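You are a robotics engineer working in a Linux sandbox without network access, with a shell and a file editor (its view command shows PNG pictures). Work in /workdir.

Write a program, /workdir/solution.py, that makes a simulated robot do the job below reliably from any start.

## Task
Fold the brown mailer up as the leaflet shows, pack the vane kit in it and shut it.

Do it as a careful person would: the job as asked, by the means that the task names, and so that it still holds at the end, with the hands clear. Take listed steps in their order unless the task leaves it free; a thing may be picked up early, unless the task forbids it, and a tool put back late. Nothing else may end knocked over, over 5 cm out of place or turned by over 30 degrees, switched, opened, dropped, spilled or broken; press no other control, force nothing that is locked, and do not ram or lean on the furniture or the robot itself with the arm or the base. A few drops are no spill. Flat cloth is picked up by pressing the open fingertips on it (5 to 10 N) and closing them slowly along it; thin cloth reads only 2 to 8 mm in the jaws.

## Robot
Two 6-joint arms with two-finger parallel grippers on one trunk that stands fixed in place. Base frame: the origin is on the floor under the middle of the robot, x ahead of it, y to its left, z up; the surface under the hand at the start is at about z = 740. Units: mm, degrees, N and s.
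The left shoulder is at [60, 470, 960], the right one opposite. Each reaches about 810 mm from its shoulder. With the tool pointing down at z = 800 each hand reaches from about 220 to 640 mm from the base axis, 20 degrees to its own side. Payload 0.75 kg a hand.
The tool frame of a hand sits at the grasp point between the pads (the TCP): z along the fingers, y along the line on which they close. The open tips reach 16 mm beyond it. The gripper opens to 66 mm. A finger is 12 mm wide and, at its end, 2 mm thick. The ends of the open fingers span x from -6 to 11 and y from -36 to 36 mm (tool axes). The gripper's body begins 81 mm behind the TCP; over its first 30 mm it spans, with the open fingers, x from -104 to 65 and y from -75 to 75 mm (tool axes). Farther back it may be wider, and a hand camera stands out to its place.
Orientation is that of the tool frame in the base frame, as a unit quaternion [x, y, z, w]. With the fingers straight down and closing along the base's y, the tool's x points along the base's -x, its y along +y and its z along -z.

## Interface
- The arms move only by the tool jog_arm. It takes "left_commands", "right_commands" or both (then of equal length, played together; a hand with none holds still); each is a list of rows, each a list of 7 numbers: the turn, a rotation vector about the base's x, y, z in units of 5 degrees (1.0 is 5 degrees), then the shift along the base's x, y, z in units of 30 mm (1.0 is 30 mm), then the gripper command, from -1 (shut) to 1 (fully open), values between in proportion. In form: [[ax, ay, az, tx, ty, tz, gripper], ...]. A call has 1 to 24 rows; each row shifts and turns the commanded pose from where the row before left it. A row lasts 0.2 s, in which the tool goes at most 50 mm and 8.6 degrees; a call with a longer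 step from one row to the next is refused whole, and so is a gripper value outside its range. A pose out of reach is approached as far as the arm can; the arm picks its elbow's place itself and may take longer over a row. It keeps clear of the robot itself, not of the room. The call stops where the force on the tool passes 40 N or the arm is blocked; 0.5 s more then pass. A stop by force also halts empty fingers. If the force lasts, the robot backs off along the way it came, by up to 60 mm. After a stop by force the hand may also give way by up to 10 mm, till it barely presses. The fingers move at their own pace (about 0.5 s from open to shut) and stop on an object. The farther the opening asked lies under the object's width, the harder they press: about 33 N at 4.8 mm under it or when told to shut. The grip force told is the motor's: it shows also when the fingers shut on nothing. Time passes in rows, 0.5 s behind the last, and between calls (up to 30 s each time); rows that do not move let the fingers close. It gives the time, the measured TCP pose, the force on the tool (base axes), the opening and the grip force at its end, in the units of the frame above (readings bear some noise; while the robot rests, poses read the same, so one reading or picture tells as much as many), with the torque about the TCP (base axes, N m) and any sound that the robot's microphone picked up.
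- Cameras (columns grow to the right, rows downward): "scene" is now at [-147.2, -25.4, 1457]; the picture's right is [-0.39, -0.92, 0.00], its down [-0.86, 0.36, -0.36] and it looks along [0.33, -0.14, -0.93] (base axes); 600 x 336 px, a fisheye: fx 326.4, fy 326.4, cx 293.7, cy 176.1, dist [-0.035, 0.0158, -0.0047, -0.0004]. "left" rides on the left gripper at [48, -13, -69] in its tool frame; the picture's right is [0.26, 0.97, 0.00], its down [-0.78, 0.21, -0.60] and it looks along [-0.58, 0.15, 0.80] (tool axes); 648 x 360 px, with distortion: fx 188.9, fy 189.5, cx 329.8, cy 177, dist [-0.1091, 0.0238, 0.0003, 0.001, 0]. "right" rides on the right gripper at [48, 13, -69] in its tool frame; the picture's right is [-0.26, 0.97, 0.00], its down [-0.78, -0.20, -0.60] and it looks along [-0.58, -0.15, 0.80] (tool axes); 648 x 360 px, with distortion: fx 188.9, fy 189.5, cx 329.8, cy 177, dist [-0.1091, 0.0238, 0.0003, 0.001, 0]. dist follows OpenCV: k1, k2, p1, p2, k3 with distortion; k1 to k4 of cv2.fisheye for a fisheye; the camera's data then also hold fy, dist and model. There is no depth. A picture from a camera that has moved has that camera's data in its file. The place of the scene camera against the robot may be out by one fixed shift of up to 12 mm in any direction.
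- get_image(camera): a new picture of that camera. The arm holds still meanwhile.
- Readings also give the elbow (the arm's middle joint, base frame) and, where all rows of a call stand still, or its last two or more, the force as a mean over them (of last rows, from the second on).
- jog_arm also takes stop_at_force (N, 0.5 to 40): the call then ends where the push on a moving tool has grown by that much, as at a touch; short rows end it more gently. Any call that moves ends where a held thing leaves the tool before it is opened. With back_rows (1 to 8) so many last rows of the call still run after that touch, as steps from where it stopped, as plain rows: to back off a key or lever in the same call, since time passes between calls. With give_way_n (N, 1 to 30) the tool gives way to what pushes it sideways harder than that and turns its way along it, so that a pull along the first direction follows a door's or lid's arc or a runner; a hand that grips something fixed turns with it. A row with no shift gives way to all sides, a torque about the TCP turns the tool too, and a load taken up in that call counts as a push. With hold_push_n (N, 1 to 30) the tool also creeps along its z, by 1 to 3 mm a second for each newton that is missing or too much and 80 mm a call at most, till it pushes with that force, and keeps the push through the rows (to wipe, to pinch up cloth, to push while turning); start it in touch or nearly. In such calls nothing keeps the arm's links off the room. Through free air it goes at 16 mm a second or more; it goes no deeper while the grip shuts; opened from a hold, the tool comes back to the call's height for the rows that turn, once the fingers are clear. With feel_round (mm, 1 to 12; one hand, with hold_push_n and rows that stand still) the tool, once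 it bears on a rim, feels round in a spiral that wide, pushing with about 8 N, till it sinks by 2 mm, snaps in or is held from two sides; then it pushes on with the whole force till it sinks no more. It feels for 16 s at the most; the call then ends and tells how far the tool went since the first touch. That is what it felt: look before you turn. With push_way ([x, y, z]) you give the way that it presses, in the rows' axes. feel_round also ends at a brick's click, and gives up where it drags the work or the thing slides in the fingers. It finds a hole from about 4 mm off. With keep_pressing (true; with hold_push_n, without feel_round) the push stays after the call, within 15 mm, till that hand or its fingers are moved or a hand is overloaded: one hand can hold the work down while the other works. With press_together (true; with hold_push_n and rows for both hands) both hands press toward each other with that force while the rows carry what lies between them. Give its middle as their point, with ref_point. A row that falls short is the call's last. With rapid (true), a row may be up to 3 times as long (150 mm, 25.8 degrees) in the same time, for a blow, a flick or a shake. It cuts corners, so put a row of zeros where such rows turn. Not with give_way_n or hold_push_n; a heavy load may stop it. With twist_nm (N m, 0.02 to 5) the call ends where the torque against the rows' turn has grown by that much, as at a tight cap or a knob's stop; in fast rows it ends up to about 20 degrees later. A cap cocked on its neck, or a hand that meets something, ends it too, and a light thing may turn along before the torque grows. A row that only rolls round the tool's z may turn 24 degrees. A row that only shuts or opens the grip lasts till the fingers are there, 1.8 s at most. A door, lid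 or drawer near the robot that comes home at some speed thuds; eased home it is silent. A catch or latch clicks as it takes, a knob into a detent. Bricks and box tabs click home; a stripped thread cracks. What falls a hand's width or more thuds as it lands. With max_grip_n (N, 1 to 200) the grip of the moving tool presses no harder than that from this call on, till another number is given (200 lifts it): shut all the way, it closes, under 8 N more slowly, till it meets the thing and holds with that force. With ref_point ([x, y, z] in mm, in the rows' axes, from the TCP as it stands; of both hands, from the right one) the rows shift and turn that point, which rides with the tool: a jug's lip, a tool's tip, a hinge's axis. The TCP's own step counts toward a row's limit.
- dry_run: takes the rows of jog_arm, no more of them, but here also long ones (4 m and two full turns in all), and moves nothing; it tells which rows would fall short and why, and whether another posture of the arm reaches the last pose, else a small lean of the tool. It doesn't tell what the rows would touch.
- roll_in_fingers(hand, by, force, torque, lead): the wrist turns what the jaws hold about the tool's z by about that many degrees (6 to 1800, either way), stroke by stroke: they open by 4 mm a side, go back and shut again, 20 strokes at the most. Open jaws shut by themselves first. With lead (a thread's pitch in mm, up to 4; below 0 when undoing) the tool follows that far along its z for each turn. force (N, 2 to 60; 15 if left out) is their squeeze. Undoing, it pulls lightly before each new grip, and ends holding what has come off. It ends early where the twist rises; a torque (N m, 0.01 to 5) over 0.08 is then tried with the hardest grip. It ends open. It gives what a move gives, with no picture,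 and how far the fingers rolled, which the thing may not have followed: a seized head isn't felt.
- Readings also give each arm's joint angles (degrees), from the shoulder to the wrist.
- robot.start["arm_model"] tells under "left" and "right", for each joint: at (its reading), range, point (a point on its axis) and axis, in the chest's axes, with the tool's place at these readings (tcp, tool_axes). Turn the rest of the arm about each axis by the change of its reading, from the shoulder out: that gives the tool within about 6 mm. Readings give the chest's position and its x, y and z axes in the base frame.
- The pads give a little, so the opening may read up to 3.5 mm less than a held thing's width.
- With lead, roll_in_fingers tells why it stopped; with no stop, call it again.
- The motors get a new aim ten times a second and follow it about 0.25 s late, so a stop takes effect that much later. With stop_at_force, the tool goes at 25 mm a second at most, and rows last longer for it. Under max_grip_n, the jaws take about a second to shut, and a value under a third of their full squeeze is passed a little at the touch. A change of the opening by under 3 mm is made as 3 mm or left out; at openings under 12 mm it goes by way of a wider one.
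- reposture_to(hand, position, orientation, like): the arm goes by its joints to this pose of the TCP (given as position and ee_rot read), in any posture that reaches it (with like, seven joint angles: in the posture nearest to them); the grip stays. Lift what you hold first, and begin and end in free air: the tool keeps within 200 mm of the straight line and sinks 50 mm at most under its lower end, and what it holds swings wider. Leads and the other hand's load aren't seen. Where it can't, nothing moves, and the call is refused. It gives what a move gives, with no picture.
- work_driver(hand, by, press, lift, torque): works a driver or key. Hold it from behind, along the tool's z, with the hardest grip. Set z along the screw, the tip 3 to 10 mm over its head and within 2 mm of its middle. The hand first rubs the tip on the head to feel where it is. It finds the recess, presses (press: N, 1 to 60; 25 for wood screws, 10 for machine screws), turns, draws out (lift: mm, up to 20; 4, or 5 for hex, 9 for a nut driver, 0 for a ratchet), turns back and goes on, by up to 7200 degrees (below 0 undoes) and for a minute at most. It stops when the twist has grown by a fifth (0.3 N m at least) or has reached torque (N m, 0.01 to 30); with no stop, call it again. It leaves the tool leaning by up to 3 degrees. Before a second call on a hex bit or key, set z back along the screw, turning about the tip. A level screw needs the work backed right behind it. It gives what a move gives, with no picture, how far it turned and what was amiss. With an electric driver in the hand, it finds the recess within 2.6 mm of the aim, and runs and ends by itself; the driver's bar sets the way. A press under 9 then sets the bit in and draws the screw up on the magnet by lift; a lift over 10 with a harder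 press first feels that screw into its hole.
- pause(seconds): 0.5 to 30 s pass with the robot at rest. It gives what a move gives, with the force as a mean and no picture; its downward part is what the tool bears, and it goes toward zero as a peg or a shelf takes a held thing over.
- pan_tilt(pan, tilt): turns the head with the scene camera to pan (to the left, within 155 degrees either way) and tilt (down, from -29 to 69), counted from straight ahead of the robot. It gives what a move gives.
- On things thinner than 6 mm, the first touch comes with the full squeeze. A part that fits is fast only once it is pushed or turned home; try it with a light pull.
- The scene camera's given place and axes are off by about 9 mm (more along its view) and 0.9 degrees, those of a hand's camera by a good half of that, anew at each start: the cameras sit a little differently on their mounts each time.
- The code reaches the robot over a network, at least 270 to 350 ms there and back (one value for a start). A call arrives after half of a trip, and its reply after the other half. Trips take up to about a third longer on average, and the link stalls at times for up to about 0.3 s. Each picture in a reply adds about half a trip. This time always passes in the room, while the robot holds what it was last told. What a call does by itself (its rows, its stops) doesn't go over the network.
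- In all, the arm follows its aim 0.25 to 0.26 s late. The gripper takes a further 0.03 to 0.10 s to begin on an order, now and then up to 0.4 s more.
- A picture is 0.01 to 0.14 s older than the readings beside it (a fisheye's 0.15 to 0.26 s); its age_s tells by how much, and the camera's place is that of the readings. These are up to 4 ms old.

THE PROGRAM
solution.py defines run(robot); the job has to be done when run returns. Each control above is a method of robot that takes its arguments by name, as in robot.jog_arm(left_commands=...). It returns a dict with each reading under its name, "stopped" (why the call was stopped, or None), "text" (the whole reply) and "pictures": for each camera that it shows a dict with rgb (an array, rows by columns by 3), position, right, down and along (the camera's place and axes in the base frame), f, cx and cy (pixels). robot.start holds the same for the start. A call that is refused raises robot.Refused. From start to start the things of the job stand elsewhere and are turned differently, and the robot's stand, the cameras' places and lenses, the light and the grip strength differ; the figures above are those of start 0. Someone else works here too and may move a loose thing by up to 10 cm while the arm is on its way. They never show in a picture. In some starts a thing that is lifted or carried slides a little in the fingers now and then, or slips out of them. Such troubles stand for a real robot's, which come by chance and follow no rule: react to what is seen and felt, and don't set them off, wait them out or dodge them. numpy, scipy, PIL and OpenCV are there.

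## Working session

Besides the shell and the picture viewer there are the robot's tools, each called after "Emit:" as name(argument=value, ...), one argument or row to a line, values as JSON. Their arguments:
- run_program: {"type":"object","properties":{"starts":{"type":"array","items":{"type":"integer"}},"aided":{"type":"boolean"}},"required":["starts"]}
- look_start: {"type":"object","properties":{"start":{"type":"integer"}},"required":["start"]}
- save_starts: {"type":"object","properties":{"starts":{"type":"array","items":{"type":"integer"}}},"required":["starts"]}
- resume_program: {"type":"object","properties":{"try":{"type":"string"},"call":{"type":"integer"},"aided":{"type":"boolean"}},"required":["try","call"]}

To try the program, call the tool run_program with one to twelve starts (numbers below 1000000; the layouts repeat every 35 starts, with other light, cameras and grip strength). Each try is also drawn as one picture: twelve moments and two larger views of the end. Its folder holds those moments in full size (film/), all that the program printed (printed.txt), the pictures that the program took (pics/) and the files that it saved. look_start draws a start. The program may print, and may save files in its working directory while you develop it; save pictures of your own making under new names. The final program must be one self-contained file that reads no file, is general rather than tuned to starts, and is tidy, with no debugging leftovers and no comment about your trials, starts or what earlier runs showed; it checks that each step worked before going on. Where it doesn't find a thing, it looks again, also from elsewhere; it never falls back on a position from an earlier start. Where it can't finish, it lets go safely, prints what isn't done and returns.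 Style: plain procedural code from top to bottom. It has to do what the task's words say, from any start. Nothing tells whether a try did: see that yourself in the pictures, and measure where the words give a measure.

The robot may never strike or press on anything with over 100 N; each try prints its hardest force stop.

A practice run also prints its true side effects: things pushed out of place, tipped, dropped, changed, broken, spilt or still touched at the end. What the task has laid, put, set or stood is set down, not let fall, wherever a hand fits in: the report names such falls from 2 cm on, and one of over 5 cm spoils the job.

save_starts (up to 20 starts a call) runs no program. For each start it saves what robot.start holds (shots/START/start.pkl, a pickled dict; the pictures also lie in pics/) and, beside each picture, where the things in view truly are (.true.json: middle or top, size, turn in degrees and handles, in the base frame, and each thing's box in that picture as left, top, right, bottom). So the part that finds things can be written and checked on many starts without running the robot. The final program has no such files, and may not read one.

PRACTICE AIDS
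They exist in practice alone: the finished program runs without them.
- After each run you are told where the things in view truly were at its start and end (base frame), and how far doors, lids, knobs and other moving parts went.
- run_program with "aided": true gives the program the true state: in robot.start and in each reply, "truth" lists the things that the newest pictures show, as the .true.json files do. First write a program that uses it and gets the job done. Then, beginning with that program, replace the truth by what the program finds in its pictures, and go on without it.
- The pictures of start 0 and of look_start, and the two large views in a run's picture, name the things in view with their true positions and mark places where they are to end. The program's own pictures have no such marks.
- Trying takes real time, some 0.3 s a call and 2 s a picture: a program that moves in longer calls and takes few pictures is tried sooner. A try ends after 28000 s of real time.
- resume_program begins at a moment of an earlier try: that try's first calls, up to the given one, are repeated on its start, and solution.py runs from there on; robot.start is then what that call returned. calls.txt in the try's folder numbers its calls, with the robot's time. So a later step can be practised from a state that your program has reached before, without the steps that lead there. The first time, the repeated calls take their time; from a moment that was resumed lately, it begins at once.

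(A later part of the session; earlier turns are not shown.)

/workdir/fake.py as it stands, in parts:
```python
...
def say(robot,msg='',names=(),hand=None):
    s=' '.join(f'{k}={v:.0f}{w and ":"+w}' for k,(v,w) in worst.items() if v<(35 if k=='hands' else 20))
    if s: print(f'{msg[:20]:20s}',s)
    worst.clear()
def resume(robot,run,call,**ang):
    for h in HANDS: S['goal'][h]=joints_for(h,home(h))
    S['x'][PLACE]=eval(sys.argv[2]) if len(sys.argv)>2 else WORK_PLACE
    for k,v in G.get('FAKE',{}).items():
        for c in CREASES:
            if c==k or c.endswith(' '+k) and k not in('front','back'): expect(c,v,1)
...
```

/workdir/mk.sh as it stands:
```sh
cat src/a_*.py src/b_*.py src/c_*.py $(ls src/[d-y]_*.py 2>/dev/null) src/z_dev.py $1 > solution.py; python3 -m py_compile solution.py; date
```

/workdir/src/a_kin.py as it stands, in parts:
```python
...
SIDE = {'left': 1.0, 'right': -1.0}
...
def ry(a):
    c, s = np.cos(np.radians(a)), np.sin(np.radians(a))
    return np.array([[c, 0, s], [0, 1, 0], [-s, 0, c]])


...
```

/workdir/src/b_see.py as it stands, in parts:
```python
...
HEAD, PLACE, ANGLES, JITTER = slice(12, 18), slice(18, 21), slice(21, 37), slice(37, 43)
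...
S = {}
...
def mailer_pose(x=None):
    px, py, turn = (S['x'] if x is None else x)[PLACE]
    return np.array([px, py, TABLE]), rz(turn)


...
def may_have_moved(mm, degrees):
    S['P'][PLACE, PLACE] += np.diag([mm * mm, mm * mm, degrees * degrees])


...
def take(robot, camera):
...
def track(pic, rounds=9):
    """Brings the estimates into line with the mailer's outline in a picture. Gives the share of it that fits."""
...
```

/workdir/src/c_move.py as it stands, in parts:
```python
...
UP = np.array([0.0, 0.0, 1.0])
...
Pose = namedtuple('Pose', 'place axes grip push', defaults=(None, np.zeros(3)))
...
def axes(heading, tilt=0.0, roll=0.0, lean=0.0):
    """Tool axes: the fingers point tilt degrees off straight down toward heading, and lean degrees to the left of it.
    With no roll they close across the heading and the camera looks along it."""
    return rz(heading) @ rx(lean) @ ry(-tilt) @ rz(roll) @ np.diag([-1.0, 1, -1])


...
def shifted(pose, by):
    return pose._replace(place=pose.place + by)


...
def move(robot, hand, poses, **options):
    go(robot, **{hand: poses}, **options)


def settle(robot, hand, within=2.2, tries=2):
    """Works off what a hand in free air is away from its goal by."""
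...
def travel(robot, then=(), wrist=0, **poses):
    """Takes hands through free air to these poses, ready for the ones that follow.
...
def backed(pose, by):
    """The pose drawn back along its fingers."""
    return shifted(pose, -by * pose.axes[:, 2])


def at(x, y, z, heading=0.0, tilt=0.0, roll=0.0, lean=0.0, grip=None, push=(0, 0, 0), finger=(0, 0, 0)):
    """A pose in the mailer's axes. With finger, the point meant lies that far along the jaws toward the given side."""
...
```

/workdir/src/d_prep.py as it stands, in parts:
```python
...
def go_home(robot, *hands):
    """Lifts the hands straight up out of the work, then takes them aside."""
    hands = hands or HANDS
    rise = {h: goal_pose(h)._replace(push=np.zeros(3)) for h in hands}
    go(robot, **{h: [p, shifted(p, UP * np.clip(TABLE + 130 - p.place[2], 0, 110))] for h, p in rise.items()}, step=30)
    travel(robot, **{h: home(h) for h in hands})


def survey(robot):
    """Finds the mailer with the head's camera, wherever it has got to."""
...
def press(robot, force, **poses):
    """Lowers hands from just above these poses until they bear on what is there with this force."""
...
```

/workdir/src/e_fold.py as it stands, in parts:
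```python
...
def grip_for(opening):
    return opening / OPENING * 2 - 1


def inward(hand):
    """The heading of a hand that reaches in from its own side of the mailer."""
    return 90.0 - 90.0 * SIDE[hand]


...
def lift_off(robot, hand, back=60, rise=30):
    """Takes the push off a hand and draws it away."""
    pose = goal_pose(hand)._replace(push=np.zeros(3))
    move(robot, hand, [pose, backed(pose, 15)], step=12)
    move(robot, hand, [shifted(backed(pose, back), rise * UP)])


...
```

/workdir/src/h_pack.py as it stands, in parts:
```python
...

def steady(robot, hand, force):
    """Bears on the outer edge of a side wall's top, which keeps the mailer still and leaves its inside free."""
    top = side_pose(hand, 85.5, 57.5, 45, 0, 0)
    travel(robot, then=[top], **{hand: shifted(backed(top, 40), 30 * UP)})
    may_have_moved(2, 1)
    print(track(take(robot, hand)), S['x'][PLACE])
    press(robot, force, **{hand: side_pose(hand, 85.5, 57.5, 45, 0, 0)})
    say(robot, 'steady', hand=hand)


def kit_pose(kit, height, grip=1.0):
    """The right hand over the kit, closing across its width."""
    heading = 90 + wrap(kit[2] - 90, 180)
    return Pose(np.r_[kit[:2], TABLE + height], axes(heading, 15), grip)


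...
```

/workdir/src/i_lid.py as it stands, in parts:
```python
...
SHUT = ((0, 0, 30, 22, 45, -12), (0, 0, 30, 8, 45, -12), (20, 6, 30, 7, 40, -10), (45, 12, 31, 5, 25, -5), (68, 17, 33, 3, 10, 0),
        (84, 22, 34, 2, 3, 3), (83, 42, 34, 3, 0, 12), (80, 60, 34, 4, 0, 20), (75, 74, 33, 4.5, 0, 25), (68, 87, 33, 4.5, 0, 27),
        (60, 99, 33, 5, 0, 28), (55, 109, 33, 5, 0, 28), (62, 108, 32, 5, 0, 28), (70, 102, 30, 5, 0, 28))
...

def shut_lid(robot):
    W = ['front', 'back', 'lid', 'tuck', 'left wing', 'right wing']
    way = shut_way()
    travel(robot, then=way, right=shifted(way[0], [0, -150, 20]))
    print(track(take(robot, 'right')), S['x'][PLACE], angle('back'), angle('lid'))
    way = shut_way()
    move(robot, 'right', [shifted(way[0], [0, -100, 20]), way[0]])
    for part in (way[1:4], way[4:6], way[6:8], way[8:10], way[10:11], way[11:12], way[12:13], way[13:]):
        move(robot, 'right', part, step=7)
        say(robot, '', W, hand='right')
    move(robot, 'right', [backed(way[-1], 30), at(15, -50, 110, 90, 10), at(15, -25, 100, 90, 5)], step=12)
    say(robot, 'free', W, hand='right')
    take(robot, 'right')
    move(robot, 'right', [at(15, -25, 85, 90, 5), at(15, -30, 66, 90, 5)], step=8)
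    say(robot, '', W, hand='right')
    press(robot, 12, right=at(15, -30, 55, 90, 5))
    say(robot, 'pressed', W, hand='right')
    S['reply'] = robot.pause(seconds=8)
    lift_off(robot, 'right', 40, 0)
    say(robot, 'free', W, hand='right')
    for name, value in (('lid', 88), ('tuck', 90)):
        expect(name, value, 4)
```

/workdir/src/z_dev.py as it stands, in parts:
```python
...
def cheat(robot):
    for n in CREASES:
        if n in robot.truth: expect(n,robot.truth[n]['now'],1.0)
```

```bash
cd /workdir && head -12 runs/061_start9/printed.txt | cut -c1-170; cat tr.py; python3 tr.py 61 462 470 "lid,left wing,left top" | cut -c1-220
```

```text
[407] [389.4  -0.3 -87.2]  front=89 back=89 lid=-2 tuck=0 lw=-1 rw=-1 M388,-1,-87,0
0.9285714285714286 [392.3   1.1 -87.3] 89.32668447667302 -1.56268209813258
[412] lid held 1.8 back=90 lid=1 tuck=0 M388,-1,-87,0 tip[ 11.5  52.3 140.8] lag[-0.5 -0.2 -2.2] F[-2.3, 2.8, 6.2]
0.8269230769230769 [390.3   0.8 -87.5] -1.6309062588968462 -1.2179675960684848
[416] 39.9 lid=-0 rw=91 M387,-1,-87,0 tip[ 84.1  47.1 100.8] lag[  4.    1.6 -11.2] F[5.7, -0.4, -3.1]
[417] 3.5 lid=1 rw=172 M388,3,-87,1 tip[ 65.   55.5 110.4] lag[ 6.5  4.1 -1.6] F[-5.3, -10.7, 2.1]
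[419] done lid=-0 rw=92 M388,3,-87,0 tip[132.1  44.6 132.2] lag[-1.  -0.9 -8. ] F[3.5, 1.6, -2.5]
0.9351351351351351 [388.5   2.4 -88.2] 89.68090054390824 -1.3813231723807935
[428] lid held 1.8 back=90 lid=1 tuck=0 M388,3,-87,0 tip[-13.5  53.  142.3] lag[-1.5  0.5 -0.7] F[-0.9, -0.6, 7.4]
0.7686567164179104 [386.7   3.4 -87.8] -1.2504725454568046 -0.9619179263513693
[432] 39.9 lid=1 lw=86 M388,3,-87,0 tip[-82.8  48.7 109.1] lag[-2.7  3.2 -2.9] F[4.8, 0.6, -3.3]
[433] 3.5 lid=1 lw=172 M389,-1,-87,1 tip[-62.2  55.6 113. ] lag[-3.7  4.2  1. ] F[-7.8, 11.8, 3.4]
import pickle,sys,glob
L=pickle.load(open(glob.glob(f'/workdir/runs/{int(sys.argv[1]):03d}_*')[0]+'/log.pkl','rb'))
a,b=int(sys.argv[2]),int(sys.argv[3]); names=sys.argv[4].split(',')
for n,k,d in L:
    if a<=d.get('n',0)<=b and 'truth' in d:
        T={t['name'].replace('brown mailer ','').replace('wall top','top').replace(' wall','').replace('lid wing','wing').replace(' flap',''):t for t in d['truth']}
        print(d['n'],n,d.get('time_s'),{x:T[x]['now'] for x in names if x in T},d.get('left_gripper_width'),d.get('right_gripper_width'),d.get('left_ft_force'),d.get('right_ft_force'),[l for l in d['text'].splitlines() if 'sound' in l or 'click' in l])
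462 jog_arm 915.8 {'lid': 87.9, 'left wing': 91.5, 'left top': 94.7} 0.0 0.0 [-1.1, 0.5, 21.2] [-1.7, -4.4, 13.0] []
463 pause 924.7 {'lid': 87.9, 'left wing': 91.5, 'left top': 94.6} 0.0 0.0 [-1.8, 0.8, 22.7] [-1.6, -3.4, 14.4] []
464 jog_arm 926.2 {'lid': 82.5, 'left wing': 91.5, 'left top': 94.6} 0.0 0.0 [-2.8, 1.6, 27.1] [0.6, -0.2, -2.4] []
465 jog_arm 927.5 {'lid': 67.9, 'left wing': 91.5, 'left top': 94.6} 0.0 0.0 [-2.7, 1.4, 22.2] [1.4, -0.6, -2.5] []
466 jog_arm 929.8 {'lid': 67.8, 'left wing': 91.5, 'left top': 94.7} 0.0 0.0 [3.2, -2.8, -4.1] [1.4, 2.9, -2.1] []
467 jog_arm 931.5 {'lid': 69.1, 'left wing': 91.5, 'left top': 87.0} 0.0 0.0 [3.8, -2.6, -4.3] [1.3, 2.0, -1.6] []
468 jog_arm 933.2 {'lid': 54.7, 'left wing': 91.5, 'left top': 86.4} 0.0 0.0 [1.8, -1.3, -4.1] [0.8, -0.7, -2.2] []
469 jog_arm 936.3 {'lid': 23.4, 'left wing': 113.1, 'left top': 76.5} 65.5 65.8 [2.8, -1.7, -2.3] [3.3, 2.7, 0.5] []
470 get_image None {'lid': 23.4, 'left wing': 113.4, 'left top': 76.5} None None None None []
```

View /workdir/runs/061_start9/film.png

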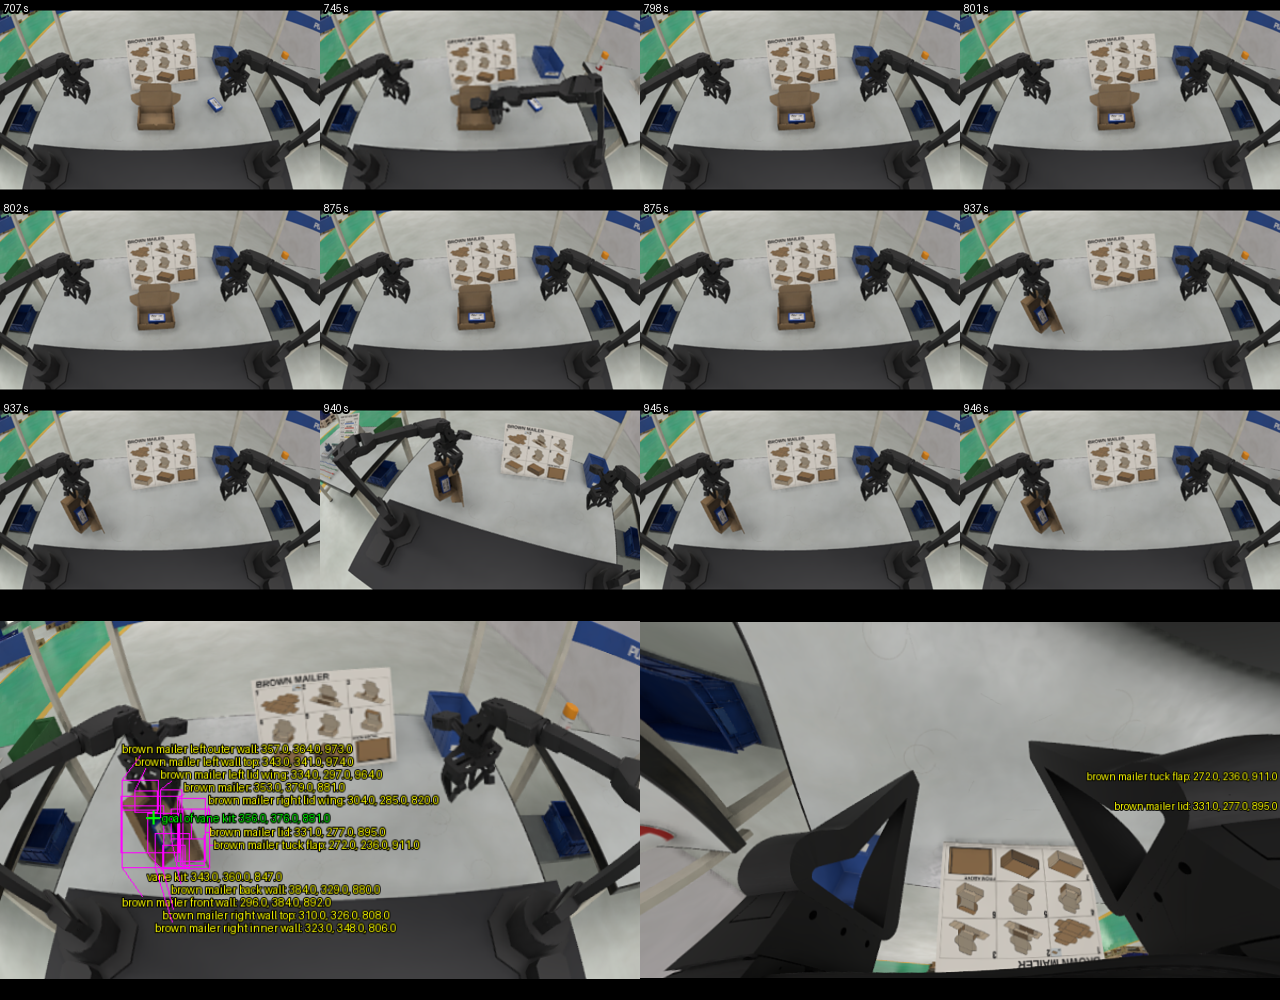

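```bash
cd /workdir && python3 - <<'EOF'
s=open('src/h_pack.py').read()
a=s.index('def steady'); b=s.index('def kit_pose')
s=s[:a]+'''def steady(robot, hand):
    """Bears on the outer edge of a side wall's top, which keeps the mailer still and leaves its inside free."""
    def top():
        return at(-SIDE[hand] * 87, -5, 59, inward(hand), 36, grip=grip_for(50))

    travel(robot, then=[top()], **{hand: shifted(backed(top(), 40), 20 * UP)})
    may_have_moved(2, 1)
    print(track(take(robot, hand)), S['x'][PLACE])
    move(robot, hand, [shifted(top(), 12 * UP)], step=13)
    settle(robot, hand, 1.2)
    press(robot, 13, **{hand: top()})
    say(robot, 'steady', [f'{hand} top'], hand=hand)


'''+s[b:]
open('src/h_pack.py','w').write(s)
s=open('src/i_lid.py').read()
a=s.index('SHUT = '); b=s.index('def shut_lid')
s=s[:a]+'''SHUT = ((0, 0, 30, 22, 45, -12, 0), (0, 0, 30, 8, 45, -12, 0), (20, 2, 30, 7, 40, -10, 0), (45, 2, 32, 5, 25, -5, 0),
        (70, 2, 34, 3, 10, 0, 0), (88, 4, 34, 2, 3, 3, 1), (88, 25, 34, 3, 0, 10, 3), (86, 45, 34, 3.5, 0, 17, 4),
        (84, 60, 34, 4, 0, 22, 4), (81, 71, 34, 4.5, 0, 25, 4), (76, 81, 34, 4.5, 0, 27, 4), (69, 90, 34, 4.5, 0, 28, 4),
        (61, 99, 34, 5, 0, 28, 4), (56, 108, 34, 5, 0, 28, 3), (63, 107, 33, 5, 0, 28, 3), (70, 102, 32, 5, 0, 28, 3))


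def shut_way():
    """A fingertip on the tuck flap lowers the lid, bends the flap over the front wall's edge and leads it in behind it."""
    origin, frame = mailer_pose()
    way = []
    for lid, tuck, radius, off, lean, tilt, push in SHUT:
        turns = np.radians(np.cumsum([90 + lid, tuck, -90]))
        ways = np.array([0 * turns, np.cos(turns), np.sin(turns)])
        place = [lean / 3, 53, 54.25] + ways @ [101.6, radius, off]
        way.append(Pose(origin + frame @ place, frame @ ry(lean) @ axes(90, tilt), -1.0, -push * frame @ ways[:, 2]))
    return way


'''+s[b:]
s=s.replace("(way[1:4], way[4:6], way[6:8], way[8:10], way[10:11], way[11:12], way[12:13], way[13:])","[way[1:6]] + [[p] for p in way[6:]]")
s=s.replace("W = ['front', 'back', 'lid', 'tuck', 'left wing', 'right wing']","W = ['front', 'lid', 'tuck']")
s=s.replace("[backed(way[-1], 30), at","[backed(way[-1], 30)._replace(push=np.zeros(3)), at")
open('src/i_lid.py','w').write(s)
EOF
cat > e22.py <<'EOF'
WIDTH=2.5
FAKE={'front':90,'back':89,'front ear':90,'back ear':90,'outer':90,'top':86,'inner':94,'wing':92}
W=['front','back','lid','tuck','left wing','right wing']
def look(robot,names):
    go_home(robot); take(robot,'scene'); cheat(robot); survey(robot); say(robot,f"{S['x'][PLACE]} ",names)
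def main(robot):
    resume(robot,"061_start9",441)
    look(robot,W)
    steady(robot,'left')
    shut_lid(robot)
    lift_off(robot,'left'); look(robot,W)
    robot.pause(seconds=20); look(robot,W)
EOF
python3 fake.py e22.py "[388,0,-87]"; sh mk.sh e22.py
```

```text
                     hands=14:d405/rail
                     hands=34:d405/rail
free                 hands=6:d405/rail
                     hands=6:d405/rail r.box=7:d405/tuck
pressed              hands=14:d405/rail r.box=6:d405/tuck
free                 hands=6:d405/rail r.box=7:d405/tuck
[388.   0. -87.]     hands=6:d405/rail
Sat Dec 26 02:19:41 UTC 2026
```

```bash
cd /workdir && ls && wc -l src/* && cat mk.sh && cat src/a_kin.py
```

```text
__pycache__
cam.py
clear.py
d1.py
d2.py
dev.py
e1.py
e10.py
e11.py
e12.py
e13.py
e14.py
e15.py
e16.py
e17.py
e18.py
e19.py
e2.py
e20.py
e21.py
e22.py
e3.py
e4.py
e5.py
e6.py
e6b.py
e7.py
e8.py
e9.py
ecommon.py
em.py
fake.py
fit0.py
fit1.py
kin.py
lagv.py
lg.py
mk.sh
mont.py
off.py
ov.py
pe.py
pe2.py
pics
runs
servo.py
servo2.py
shots
solution.py
src
start0
stiff.py
t1.py
t_blank.py
t_kit.py
tips.py
tips2.py
top.py
topall.py
tr.py
v
  156 src/a_kin.py
  304 src/b_see.py
  227 src/c_move.py
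  136 src/d_prep.py
  187 src/e_fold.py
   71 src/f_ears.py
   70 src/g_sides.py
   70 src/h_pack.py
   66 src/i_lid.py
   47 src/z_dev.py
 1334 total
cat src/a_*.py src/b_*.py src/c_*.py $(ls src/[d-y]_*.py 2>/dev/null) src/z_dev.py $1 > solution.py; python3 -m py_compile solution.py; date
import re
from collections import namedtuple

import numpy as np
import cv2
from scipy.ndimage import map_coordinates
from scipy.optimize import least_squares
from scipy.spatial.transform import Rotation

# ---------------------------------------------------------------- geometry

TABLE = 740.0
HANDS = ('left', 'right')
SIDE = {'left': 1.0, 'right': -1.0}
OTHER = {'left': 'right', 'right': 'left'}
SENSE = {'left': np.array([-1, 1, 1, -1, 1, -1]), 'right': np.ones(6)}
UPPER_ARM, ELBOW_OFFSET, FOREARM, WRIST_TO_TCP = 300.0, 59.55, 300.0, 199.8
FLANGE = np.array([[0, 0, 1.0], [0, 1, 0], [-1, 0, 0]])
TIP = np.array([3.0, 0.0, 16.0])


def rx(a):
    c, s = np.cos(np.radians(a)), np.sin(np.radians(a))
    return np.array([[1, 0, 0], [0, c, -s], [0, s, c]])


def ry(a):
    c, s = np.cos(np.radians(a)), np.sin(np.radians(a))
    return np.array([[c, 0, s], [0, 1, 0], [-s, 0, c]])


def rz(a):
    c, s = np.cos(np.radians(a)), np.sin(np.radians(a))
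    return np.array([[c, -s, 0], [s, c, 0], [0, 0, 1]])


def rotvec(R):
    return Rotation.from_matrix(R).as_rotvec(degrees=True)


def rotmat(v):
    return cv2.Rodrigues(np.radians(np.asarray(v, float)))[0]


def unit(v):
    v = np.asarray(v, float)
    return v / np.linalg.norm(v)


def wrap(a, span=360.0):
    return (a + span / 2) % span - span / 2


def shoulder(hand):
    return np.array([60.0, 470.0 * SIDE[hand], 960.0])


def forward(hand, q):
    """TCP place and axes for the six joint angles."""
    R = rz(q[0]) @ ry(q[1])
    p = shoulder(hand) + R @ [ELBOW_OFFSET, 0, UPPER_ARM]
    R = R @ ry(q[2] - 90)
    p = p + R @ [FOREARM, 0, 0]
    R = R @ rx(q[3]) @ ry(q[4])
    return p + R @ [WRIST_TO_TCP, 0, 0], R @ rx(q[5]) @ FLANGE


def inverse(hand, p, R, near=None):
    """Joint angles for a TCP pose, elbow up, with the wrist bent forward or else as near as may be to given angles."""
    w = p - WRIST_TO_TCP * R[:, 2] - shoulder(hand)
    flat, far = np.hypot(w[0], w[1]), np.linalg.norm(w)
    upper = np.hypot(UPPER_ARM, ELBOW_OFFSET)
    skew = np.arctan2(ELBOW_OFFSET, UPPER_ARM)
    at_shoulder = np.arccos(np.clip((upper**2 + far**2 - FOREARM**2) / (2 * upper * far), -1, 1))
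    at_elbow = np.arccos(np.clip((upper**2 + FOREARM**2 - far**2) / (2 * upper * FOREARM), -1, 1))
    arm = np.degrees([np.arctan2(w[1], w[0]), np.pi / 2 - np.arctan2(w[2], flat) - at_shoulder - skew,
                      np.pi - at_elbow + skew])
    M = (rz(arm[0]) @ ry(arm[1] + arm[2] - 90)).T @ R @ FLANGE.T
    wrist = np.degrees([np.arctan2(M[1, 0], -M[2, 0]), np.arccos(np.clip(M[0, 0], -1, 1)),
                        np.arctan2(M[0, 1], M[0, 2])])
    if near is not None:
        turns = [wrap(w - near[3:]) for w in (wrist, wrist * [1, -1, 1] + [180, 0, 180])]
        wrist = near[3:] + min(turns, key=np.linalg.norm)
    return np.r_[arm, wrist]


# ---------------------------------------------------------------- the mailer
# Its own axes: x to the right along the front wall, y toward the lid, z up, origin under the base's middle.

CARD = 2.7


def mailer_panels():
    """name -> (parent, point on the crease, axis of the crease, outline of the flat panel)"""
    def mirrored(half):
        return half + [(-x, y) for x, y in half[::-1]]

    panels = {
        'base': (None, (0, 0), (1, 0), mirrored([(88.3, -52.5), (88.3, 52.5)])),
        'front': ('base', (0, -52.5), (-1, 0),
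                  mirrored([(4, -95.5), (9, -100), (11, -105.4), (84.9, -105.4), (84.9, -52.5)])),
        'back': ('base', (0, 52.5), (1, 0), mirrored([(84.9, 52.5), (84.9, 105.4)])),
        'lid': ('back', (0, 105.4), (1, 0), mirrored([(77.1, 105.4), (77.1, 207)])),
        'tuck': ('lid', (0, 207), (1, 0), mirrored([(72, 207), (72, 233), (70.2, 241.3), (64.3, 249.3), (54.3, 253.5)])),
    }
    ear = [(84.9, 55.5), (129.5, 55.5), (132.4, 58.3), (132.4, 88), (107, 102.3), (84.9, 103.3)]
    right = {
        'outer': ('base', 88.3, [(88.3, -54), (141.3, -54), (141.3, 54), (88.3, 54)]),
        'top': ('outer', 141.3, [(141.3, -50), (148.2, -49.8), (148.2, 49.8), (141.3, 50)]),
        'inner': ('top', 148.2, [(148.2, -49.8), (198.6, -46.6), (198.6, -36.5), (200.3, -35.5), (200.3, -20), (198.6, -19),
                                 (198.6, 19), (200.3, 20), (200.3, 35.5), (198.6, 36.5), (198.6, 46.6), (148.2, 49.8)]),
        'front ear': ('front', 84.9, [(x, -y) for x, y in ear[::-1]]),
        'back ear': ('back', 84.9, ear),
        'wing': ('lid', 77.1, [(77.1, 107.5), (83, 108.8), (95.3, 116.5), (106.6, 128.4), (120.2, 150.3), (120.2, 185.2),
                               (77.1, 200.5)]),
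    }
    for side, s in (('left', -1), ('right', 1)):
        for name, (parent, x, outline) in right.items():
            parent = f'{side} {parent}' if parent in right else parent
            panels[f'{side} {name}'] = (parent, (s * x, 0), (0, -s), [(s * u, v) for u, v in outline[::s]])
    return panels


PANELS = mailer_panels()
CREASES = list(PANELS)[1:]


def panel_frames(angles, lying='base'):
    """name -> (R, t) that take a point of the flat blank to its folded place, with one panel lying where it was."""
    frames = {'base': (np.eye(3), np.zeros(3))}
    for name, angle in zip(CREASES, angles):
        parent, point, axis, _ = PANELS[name]
        pivot = np.array([*point, CARD / 2])
        turn = rotmat(np.array([*axis, 0.0]) * angle)
        R, t = frames[parent]
        frames[name] = (R @ turn, R @ (pivot - turn @ pivot) + t)
    level, place = frames[lying]
    return {name: (level.T @ R, level.T @ (t - place)) for name, (R, t) in frames.items()}


def outline_samples(step=4.0):
    """Points along every panel's rim: panel number, flat place, outward direction, and whether it is clear of corners."""
    rows = []
    for k, (_, _, _, outline) in enumerate(PANELS.values()):
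        corners = np.array(outline, float)
        for a, b in zip(corners, np.roll(corners, -1, 0)):
            length = np.linalg.norm(b - a)
            n = int(np.ceil(length / step))
            for i in range(n):
                rows.append([k, *(a + (b - a) * i / n), (b[1] - a[1]) / length, (a[0] - b[0]) / length, i > 0])
    rows = np.array(rows)
    return rows[:, 0].astype(int), rows[:, 1:3], rows[:, 3:5], rows[:, 5] > 0


RIM_PANEL, RIM_PLACE, RIM_OUT, RIM_PLAIN = outline_samples()
```

```bash
cd /workdir && cat src/b_see.py
```

```text
# ---------------------------------------------------------------- what is known
# One vector holds every estimate, with one covariance: each arm's joint errors, the scene camera's error,
# the mailer's place and turn, its crease angles, and the passing error of the camera in use.

JOINTS = {'left': slice(0, 6), 'right': slice(6, 12)}
HEAD, PLACE, ANGLES, JITTER = slice(12, 18), slice(18, 21), slice(21, 37), slice(37, 43)
CAMERA_AXES = np.array([[0.2558, -0.7764, -0.576], [0.9667, 0.2058, 0.1519], [0.0006, -0.5957, 0.8032]])

S = {}


def start_state(robot):
    spread = np.r_[[0.7, 1.0, 1.0, 2.5, 2.5, 2.5] * 2, [6, 6, 9, 0.7, 0.7, 0.7], [20, 20, 5], [0.05] * 16, [1] * 6]
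    S.update(x=np.zeros(43), P=np.diag(spread**2), kit=None, reply=robot.start, white={}, mount={}, aim={}, goal={}, lead={},
             push={}, grip={}, trail={}, sent={}, lying='base')
    for hand in HANDS:
        flip = np.diag([1, SIDE[hand], 1])
        S['mount'][hand] = (flip @ [47.5, -13.0, -69.6], flip @ CAMERA_AXES @ np.diag([SIDE[hand], 1, 1]))
        S['grip'][hand] = 1.0
        S['trail'][hand] = np.array([[0.25, 1.8, 0.6, 0.35, 0.35, 0.4], [-0.25, -0.4, -0.3, -0.35, -0.35, -0.4]])
        reposture(robot, hand, joints(hand))


def reading(hand):
    reply = S['reply']
    return np.array(reply[hand + '_position'], float), Rotation.from_quat(reply[hand + '_ee_rot']).as_matrix()


def joints(hand):
    return inverse(hand, *reading(hand), np.delete(S['reply'][hand + '_joint angles'], 2) * SENSE[hand])


def mailer_pose(x=None):
    px, py, turn = (S['x'] if x is None else x)[PLACE]
    return np.array([px, py, TABLE]), rz(turn)


def angle(name):
    return S['x'][ANGLES][CREASES.index(name)]


def forget(index, spread):
    """Cuts estimates loose from the others and gives them a new spread."""
    for i, s in zip(index, np.broadcast_to(spread, len(index))):
        S['P'][i, :] = S['P'][:, i] = 0
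        S['P'][i, i] = s * s


def expect(name, value, spread):
    i = ANGLES.start + CREASES.index(name)
    S['x'][i] = value
    forget([i], spread)


def may_have_moved(mm, degrees):
    S['P'][PLACE, PLACE] += np.diag([mm * mm, mm * mm, degrees * degrees])


# ---------------------------------------------------------------- cameras

def project(pic, pts):
    """Pixels of points that are given in the camera's own axes."""
    z = np.maximum(pts[..., 2], 1.0)
    x, y = pts[..., 0] / z, pts[..., 1] / z
    k, r2 = pic['dist'], x * x + y * y
    if pic['model'] == 'fisheye':
        r = np.sqrt(r2) + 1e-9
        t = np.arctan(r)
        s = t * (1 + k[0] * t**2 + k[1] * t**4 + k[2] * t**6 + k[3] * t**8) / r
        u, v = x * s, y * s
    else:
        near = np.minimum(r2, 6.0)
        s = 1 + k[0] * near + k[1] * near**2
        u = x * s + 2 * k[2] * x * y + k[3] * (r2 + 2 * x * x)
        v = y * s + k[2] * (r2 + 2 * y * y) + 2 * k[3] * x * y
    return np.stack([pic['f'] * u + pic['cx'], pic['fy'] * v + pic['cy']], -1)


def take(robot, camera):
    pic = dict(robot.get_image(camera=camera)['pictures'][camera], name=camera)
    if camera in HANDS:
        pic['joints'] = joints(camera)
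    rgb = cv2.GaussianBlur(pic['rgb'].astype(np.float32), (0, 0), 0.7)
    red, blue, light = rgb[..., 0], rgb[..., 2], rgb.max(2)
    plain = (light > 0.7 * np.percentile(light, 90)) & (np.abs(red - blue) < 0.25 * light)
    if camera not in S['white']:
        S['white'][camera] = np.median(rgb[plain], 0)
    rgb = rgb / S['white'][camera]
    pic.update(light=rgb.max(2), brown=rgb[..., 0] - rgb[..., 2], blue=rgb[..., 2] - rgb[..., :2].max(2))
    return pic


def camera_pose(pic, x=None):
    x = S['x'] if x is None else x
    if pic['name'] == 'scene':
        R = np.column_stack([pic['right'], pic['down'], pic['along']]) @ rotmat(x[HEAD][3:])
        p = pic['position'] + R @ x[HEAD][:3]
    else:
        hand = pic['name']
        p, R = forward(hand, pic['joints'] + x[JOINTS[hand]])
        p, R = p + R @ S['mount'][hand][0], R @ S['mount'][hand][1]
    return p + x[JITTER][:3], rotmat(x[JITTER][3:]) @ R


def pixels(pic, points, x=None):
    p, R = camera_pose(pic, x)
    return project(pic, (points - p) @ R)


def sample(image, uv, outside=0.0):
    return map_coordinates(image, [uv[..., 1], uv[..., 0]], order=1, cval=outside)


def finger_edges():
    """Points on the outline of the open fingertips in the tool's axes, each with the way its edge runs."""
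    points, runs = [], []
    for s in (-1, 1):
        a, b = np.array([-1.8, 33 * s, 16]), np.array([8.4, 33.15 * s, 16])
        from_a, from_b = np.array([-0.32, 0.08 * s, -1]), np.array([0.2, 0.43 * s, -1])
        for t in np.arange(2, 26, 1.5):
            points += [a + from_a * t, b + from_b * t]
            runs += [-from_a * s, from_b * s]
        for t in np.arange(0.2, 0.81, 0.075):
            points.append(a + (b - a) * t)
            runs.append(unit(b - a) * s)
    return np.array(points), np.array(runs)


def find_mount(pic):
    """Finds where the camera sits on the hand from the open fingertips in its picture."""
    hand = pic['name']
    place, axes = S['mount'][hand]
    points, runs = finger_edges()

    def seen(shift):
        return project(pic, (points - place - shift[..., None, :]) @ axes)

    run = project(pic, (points + 0.1 * runs - place) @ axes) - seen(np.zeros(3))
    out = np.c_[run[:, 1], -run[:, 0]] / np.linalg.norm(run, axis=1)[:, None]
    dark = np.minimum(pic['light'], 0.6)
    best = np.zeros(3)
    for step, count, gap, blur in ((1.5, 10, 2.5, 1.5), (0.5, 4, 1.2, 0.7), (0.15, 4, 0.8, 0.4)):
        span = np.arange(-count, count + 1) * step
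        shifts = best + np.stack(np.meshgrid(span, span, span), -1).reshape(-1, 3)
        uv, image = seen(shifts), cv2.GaussianBlur(dark if step > 0.2 else pic['light'], (0, 0), blur)
        score = (sample(image, uv + gap * out) - sample(image, uv - gap * out)).mean(1)
        best = shifts[score.argmax()]
    uv = seen(best)
    contrast = sample(dark, uv + 2.5 * out) - sample(dark, uv - 2.5 * out)
    if np.mean(contrast > 0.1) < 0.75:
        return False
    S['mount'][hand] = (place + best, axes)
    return True


# ---------------------------------------------------------------- following the mailer in pictures

def folded(x, panel, flat):
    """Base-frame places of points of the flat blank."""
    frames = panel_frames(x[ANGLES], S['lying']).values()
    R, t = np.array([f[0] for f in frames]), np.array([f[1] for f in frames])
    origin, axes = mailer_pose(x)
    return (np.einsum('nij,nj->ni', R[panel], flat) + t[panel]) @ axes.T + origin


def silhouette(pic, x):
    """The mailer's expected outline: the rim points on it, their pixels, the outward directions, and its mask."""
    faces = [np.c_[RIM_PLACE, np.full(len(RIM_PLACE), z)] for z in (0.0, CARD)]
    under, over = [pixels(pic, folded(x, RIM_PANEL, f), x) for f in faces]
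    along = pixels(pic, folded(x, RIM_PANEL, faces[1] + np.c_[-RIM_OUT[:, 1], RIM_OUT[:, 0], 0 * RIM_PANEL]), x) - over
    stretch = np.linalg.norm(along, axis=1) + 1e-9
    out = np.c_[along[:, 1], -along[:, 0]] / stretch[:, None]
    mask = np.zeros(pic['light'].shape, np.uint8)
    for k in range(len(PANELS)):
        rims = [np.round(np.clip(uv[RIM_PANEL == k], -3000, 3000) * 8).astype(np.int32) for uv in (under, over)]
        for rim in rims + [(rims[0] + rims[1]) // 2]:
            cv2.fillPoly(mask, [rim], 1, shift=3)
    mask = mask.astype(np.float32)
    found = []
    for way in (out, -out):
        upper = ((over - under) * way).sum(1) > 0
        uv = np.where(upper[:, None], over, under)
        free = sum(sample(mask, uv + d * way, 1.0) for d in (2.0, 3.5, 5.0)) < 0.3
        keep = np.flatnonzero(free & (sample(mask, uv - 2 * way) > 0.7) & RIM_PLAIN & (stretch > 0.12))
        found.append((RIM_PANEL[keep], np.where(upper[:, None], faces[1], faces[0])[keep], uv[keep], way[keep]))
    return [np.concatenate(part) for part in zip(*found)] + [mask]


def card_edges(pic, uv, out, reach):
    """How far along each outward direction the card gives way to the table, and whether such an edge was found."""
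    steps = np.arange(-np.ceil(reach.max()) - 3, np.ceil(reach.max()) + 3.1, 0.5)
    line = uv[:, None] + steps[:, None] * out[:, None]
    brown, light = sample(pic['brown'], line), sample(pic['light'], line)
    fall = brown[:, 4:-8] - brown[:, 8:-4]
    inside, outside = brown[:, :-12], brown[:, 12:]
    good = (inside > 0.22 * light[:, :-12]) & (inside > 0.09) & (outside < 0.17 * light[:, 12:]) & (light[:, 12:] > 0.45)
    steps = steps[6:-6]
    score = fall * good * (np.abs(steps) <= reach[:, None]) * (1 - 0.4 * (steps / reach[:, None])**2)
    rows, best = np.arange(len(uv))[:, None], score.argmax(1)[:, None]
    around = np.clip(best + np.arange(-3, 4), 0, len(steps) - 1)
    weight = np.maximum(fall[rows, around] - 0.4 * fall[rows, best], 0) + 1e-9
    return (weight * steps[around]).sum(1) / weight.sum(1), score.max(1) > 0.03


def track(pic, rounds=9):
    """Brings the estimates into line with the mailer's outline in a picture. Gives the share of it that fits."""
    S['x'][JITTER] = 0
    forget(range(JITTER.start, JITTER.stop), [0.6] * 3 + [0.2] * 3)
    if pic['name'] in HANDS:
        S['P'][JOINTS[pic['name']], JOINTS[pic['name']]] += np.eye(6) * 0.07**2
    prior, x = S['x'], S['x'].copy()
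    known = np.linalg.inv(S['P'])
    P = S['P']
    active = np.r_[HEAD if pic['name'] == 'scene' else JOINTS[pic['name']], PLACE, ANGLES, JITTER]
    for i in range(rounds):
        panel, flat, uv, out, _ = silhouette(pic, x)
        if len(uv) < 10:
            return 0.0
        J = np.zeros((len(uv), len(x)))
        for j in active:
            nudged = x.copy()
            nudged[j] += 0.02
            J[:, j] = ((pixels(pic, folded(nudged, panel, flat), nudged) - uv) * out).sum(1) / 0.02
        doubt = np.sqrt(np.einsum('ni,ij,nj->n', J, S['P'], J)) * 0.62**i
        miss, found = card_edges(pic, uv, out, np.clip(2.5 + 2.5 * doubt, 2.5, 40))
        step = np.zeros(len(x))
        for _ in range(4):
            weight = found / (1 + ((miss - J @ step) / (0.7 + doubt))**2) / (1.5 + doubt)**2
            P = np.linalg.inv(known + J.T @ (weight[:, None] * J))
            step = P @ (J.T @ (weight * miss) + known @ (prior - x))
        x = x + step
    visible = (sample(pic['light'], uv + 3 * out) > 0.45) & (sample(pic['light'], uv - 3 * out) > 0.3)
    fits = found & (np.abs(miss) < 1.5)
    share = (fits & visible).sum() / (visible.sum() + 10.0)
    if share > 0.4:
        S.update(x=x, P=P)
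    return share


def from_above(pic, height, xs, ys):
    """Pixels of a level grid, for looking at the picture as a map."""
    X, Y = np.meshgrid(xs, ys, indexing='ij')
    return pixels(pic, np.stack([X, Y, np.full_like(X, height)], -1))


def find_mailer(pic):
    """Searches the whole table for the mailer's shape as it is folded now. Gives the share of it that is seen."""
    cell = 5.0
    xs, ys = np.arange(-200, 1000, cell), np.arange(-700, 800, cell)
    uv = from_above(pic, TABLE, xs, ys)
    brown, light = sample(pic['brown'], uv), sample(pic['light'], uv)
    vote = (np.where(brown > 0.22 * light, 1, -1) * (light > 0.4)).astype(np.float32)
    eye, x = camera_pose(pic)[0], S['x'].copy()
    best = (-1.0,)
    for turn in np.arange(-180, 180, 3.0):
        x[PLACE.stop - 1] = turn
        rim = folded(x, RIM_PANEL, np.c_[RIM_PLACE, np.zeros(len(RIM_PLACE))]) - eye
        cast = (eye + rim * (TABLE - eye[2]) / rim[:, 2:])[:, :2] - x[PLACE][:2]
        shape = np.zeros((121, 121), np.uint8)
        for k in range(len(PANELS)):
            cv2.fillPoly(shape, [np.round((cast[RIM_PANEL == k, ::-1] / cell + 60) * 8).astype(np.int32)], 1, shift=3)
        template = 2.0 * shape - cv2.dilate(shape, np.ones((7, 7)))
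        score = cv2.matchTemplate(vote, template.astype(np.float32), cv2.TM_CCORR) / np.abs(template).sum()
        i, j = np.unravel_index(score.argmax(), score.shape)
        best = max(best, (score[i, j], xs[i + 60], ys[j + 60], turn))
    if best[0] > 0.35:
        S['x'][PLACE] = best[1:]
        forget(range(PLACE.start, PLACE.stop), [15, 15, 3])
    return best[0]


KIT = np.array([86.0, 48.0, 26.0])


def find_kit(pic, floor=TABLE):
    """Place and turn of the blue box with the white label, or None."""
    blue = ((pic['blue'] > 0.1) & (pic['blue'] > 0.2 * pic['light'])).astype(np.uint8)
    count, labels = cv2.connectedComponents(cv2.dilate(blue, np.ones((5, 5))))
    xs, ys = np.arange(50, 750, 8.0), np.arange(-550, 550, 8.0)
    grid = from_above(pic, floor + KIT[2] / 2, xs, ys)
    corners = np.array([[x, y, z] for x in (-0.5, 0.5) for y in (-0.5, 0.5) for z in (0, 1)]) * KIT
    ways = np.array([rz(a)[:2, 0] for a in range(0, 360, 12)]).T
    best = (0.04, None)
    for k in range(1, count):
        blob = np.argwhere((labels == k) & (blue > 0))[:, ::-1]
        if len(blob) < 50:
            continue
        inside = cv2.fillConvexPoly(np.zeros_like(blue), cv2.convexHull(blob.astype(np.int32)), 1)
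        gap = np.linalg.norm(grid - blob.mean(0), axis=2)
        if not 0.15 < blue[inside > 0].mean() < 0.85 or gap.min() > 12:
            continue
        i, j = np.unravel_index(gap.argmin(), gap.shape)
        extent = (blob @ ways).max(0)

        def miss(kit):
            short = (pixels(pic, corners @ rz(kit[2]).T + [kit[0], kit[1], floor]) @ ways).max(0) - extent
            return short - 0.75 * short.mean()

        for turn in (0, 60, 120):
            fit = least_squares(miss, [xs[i], ys[j], turn], loss='soft_l1')
            error = np.sqrt(np.mean(fit.fun**2) / inside.sum())
            if error < best[0]:
                best = (error, fit.x)
    return best[1]
```

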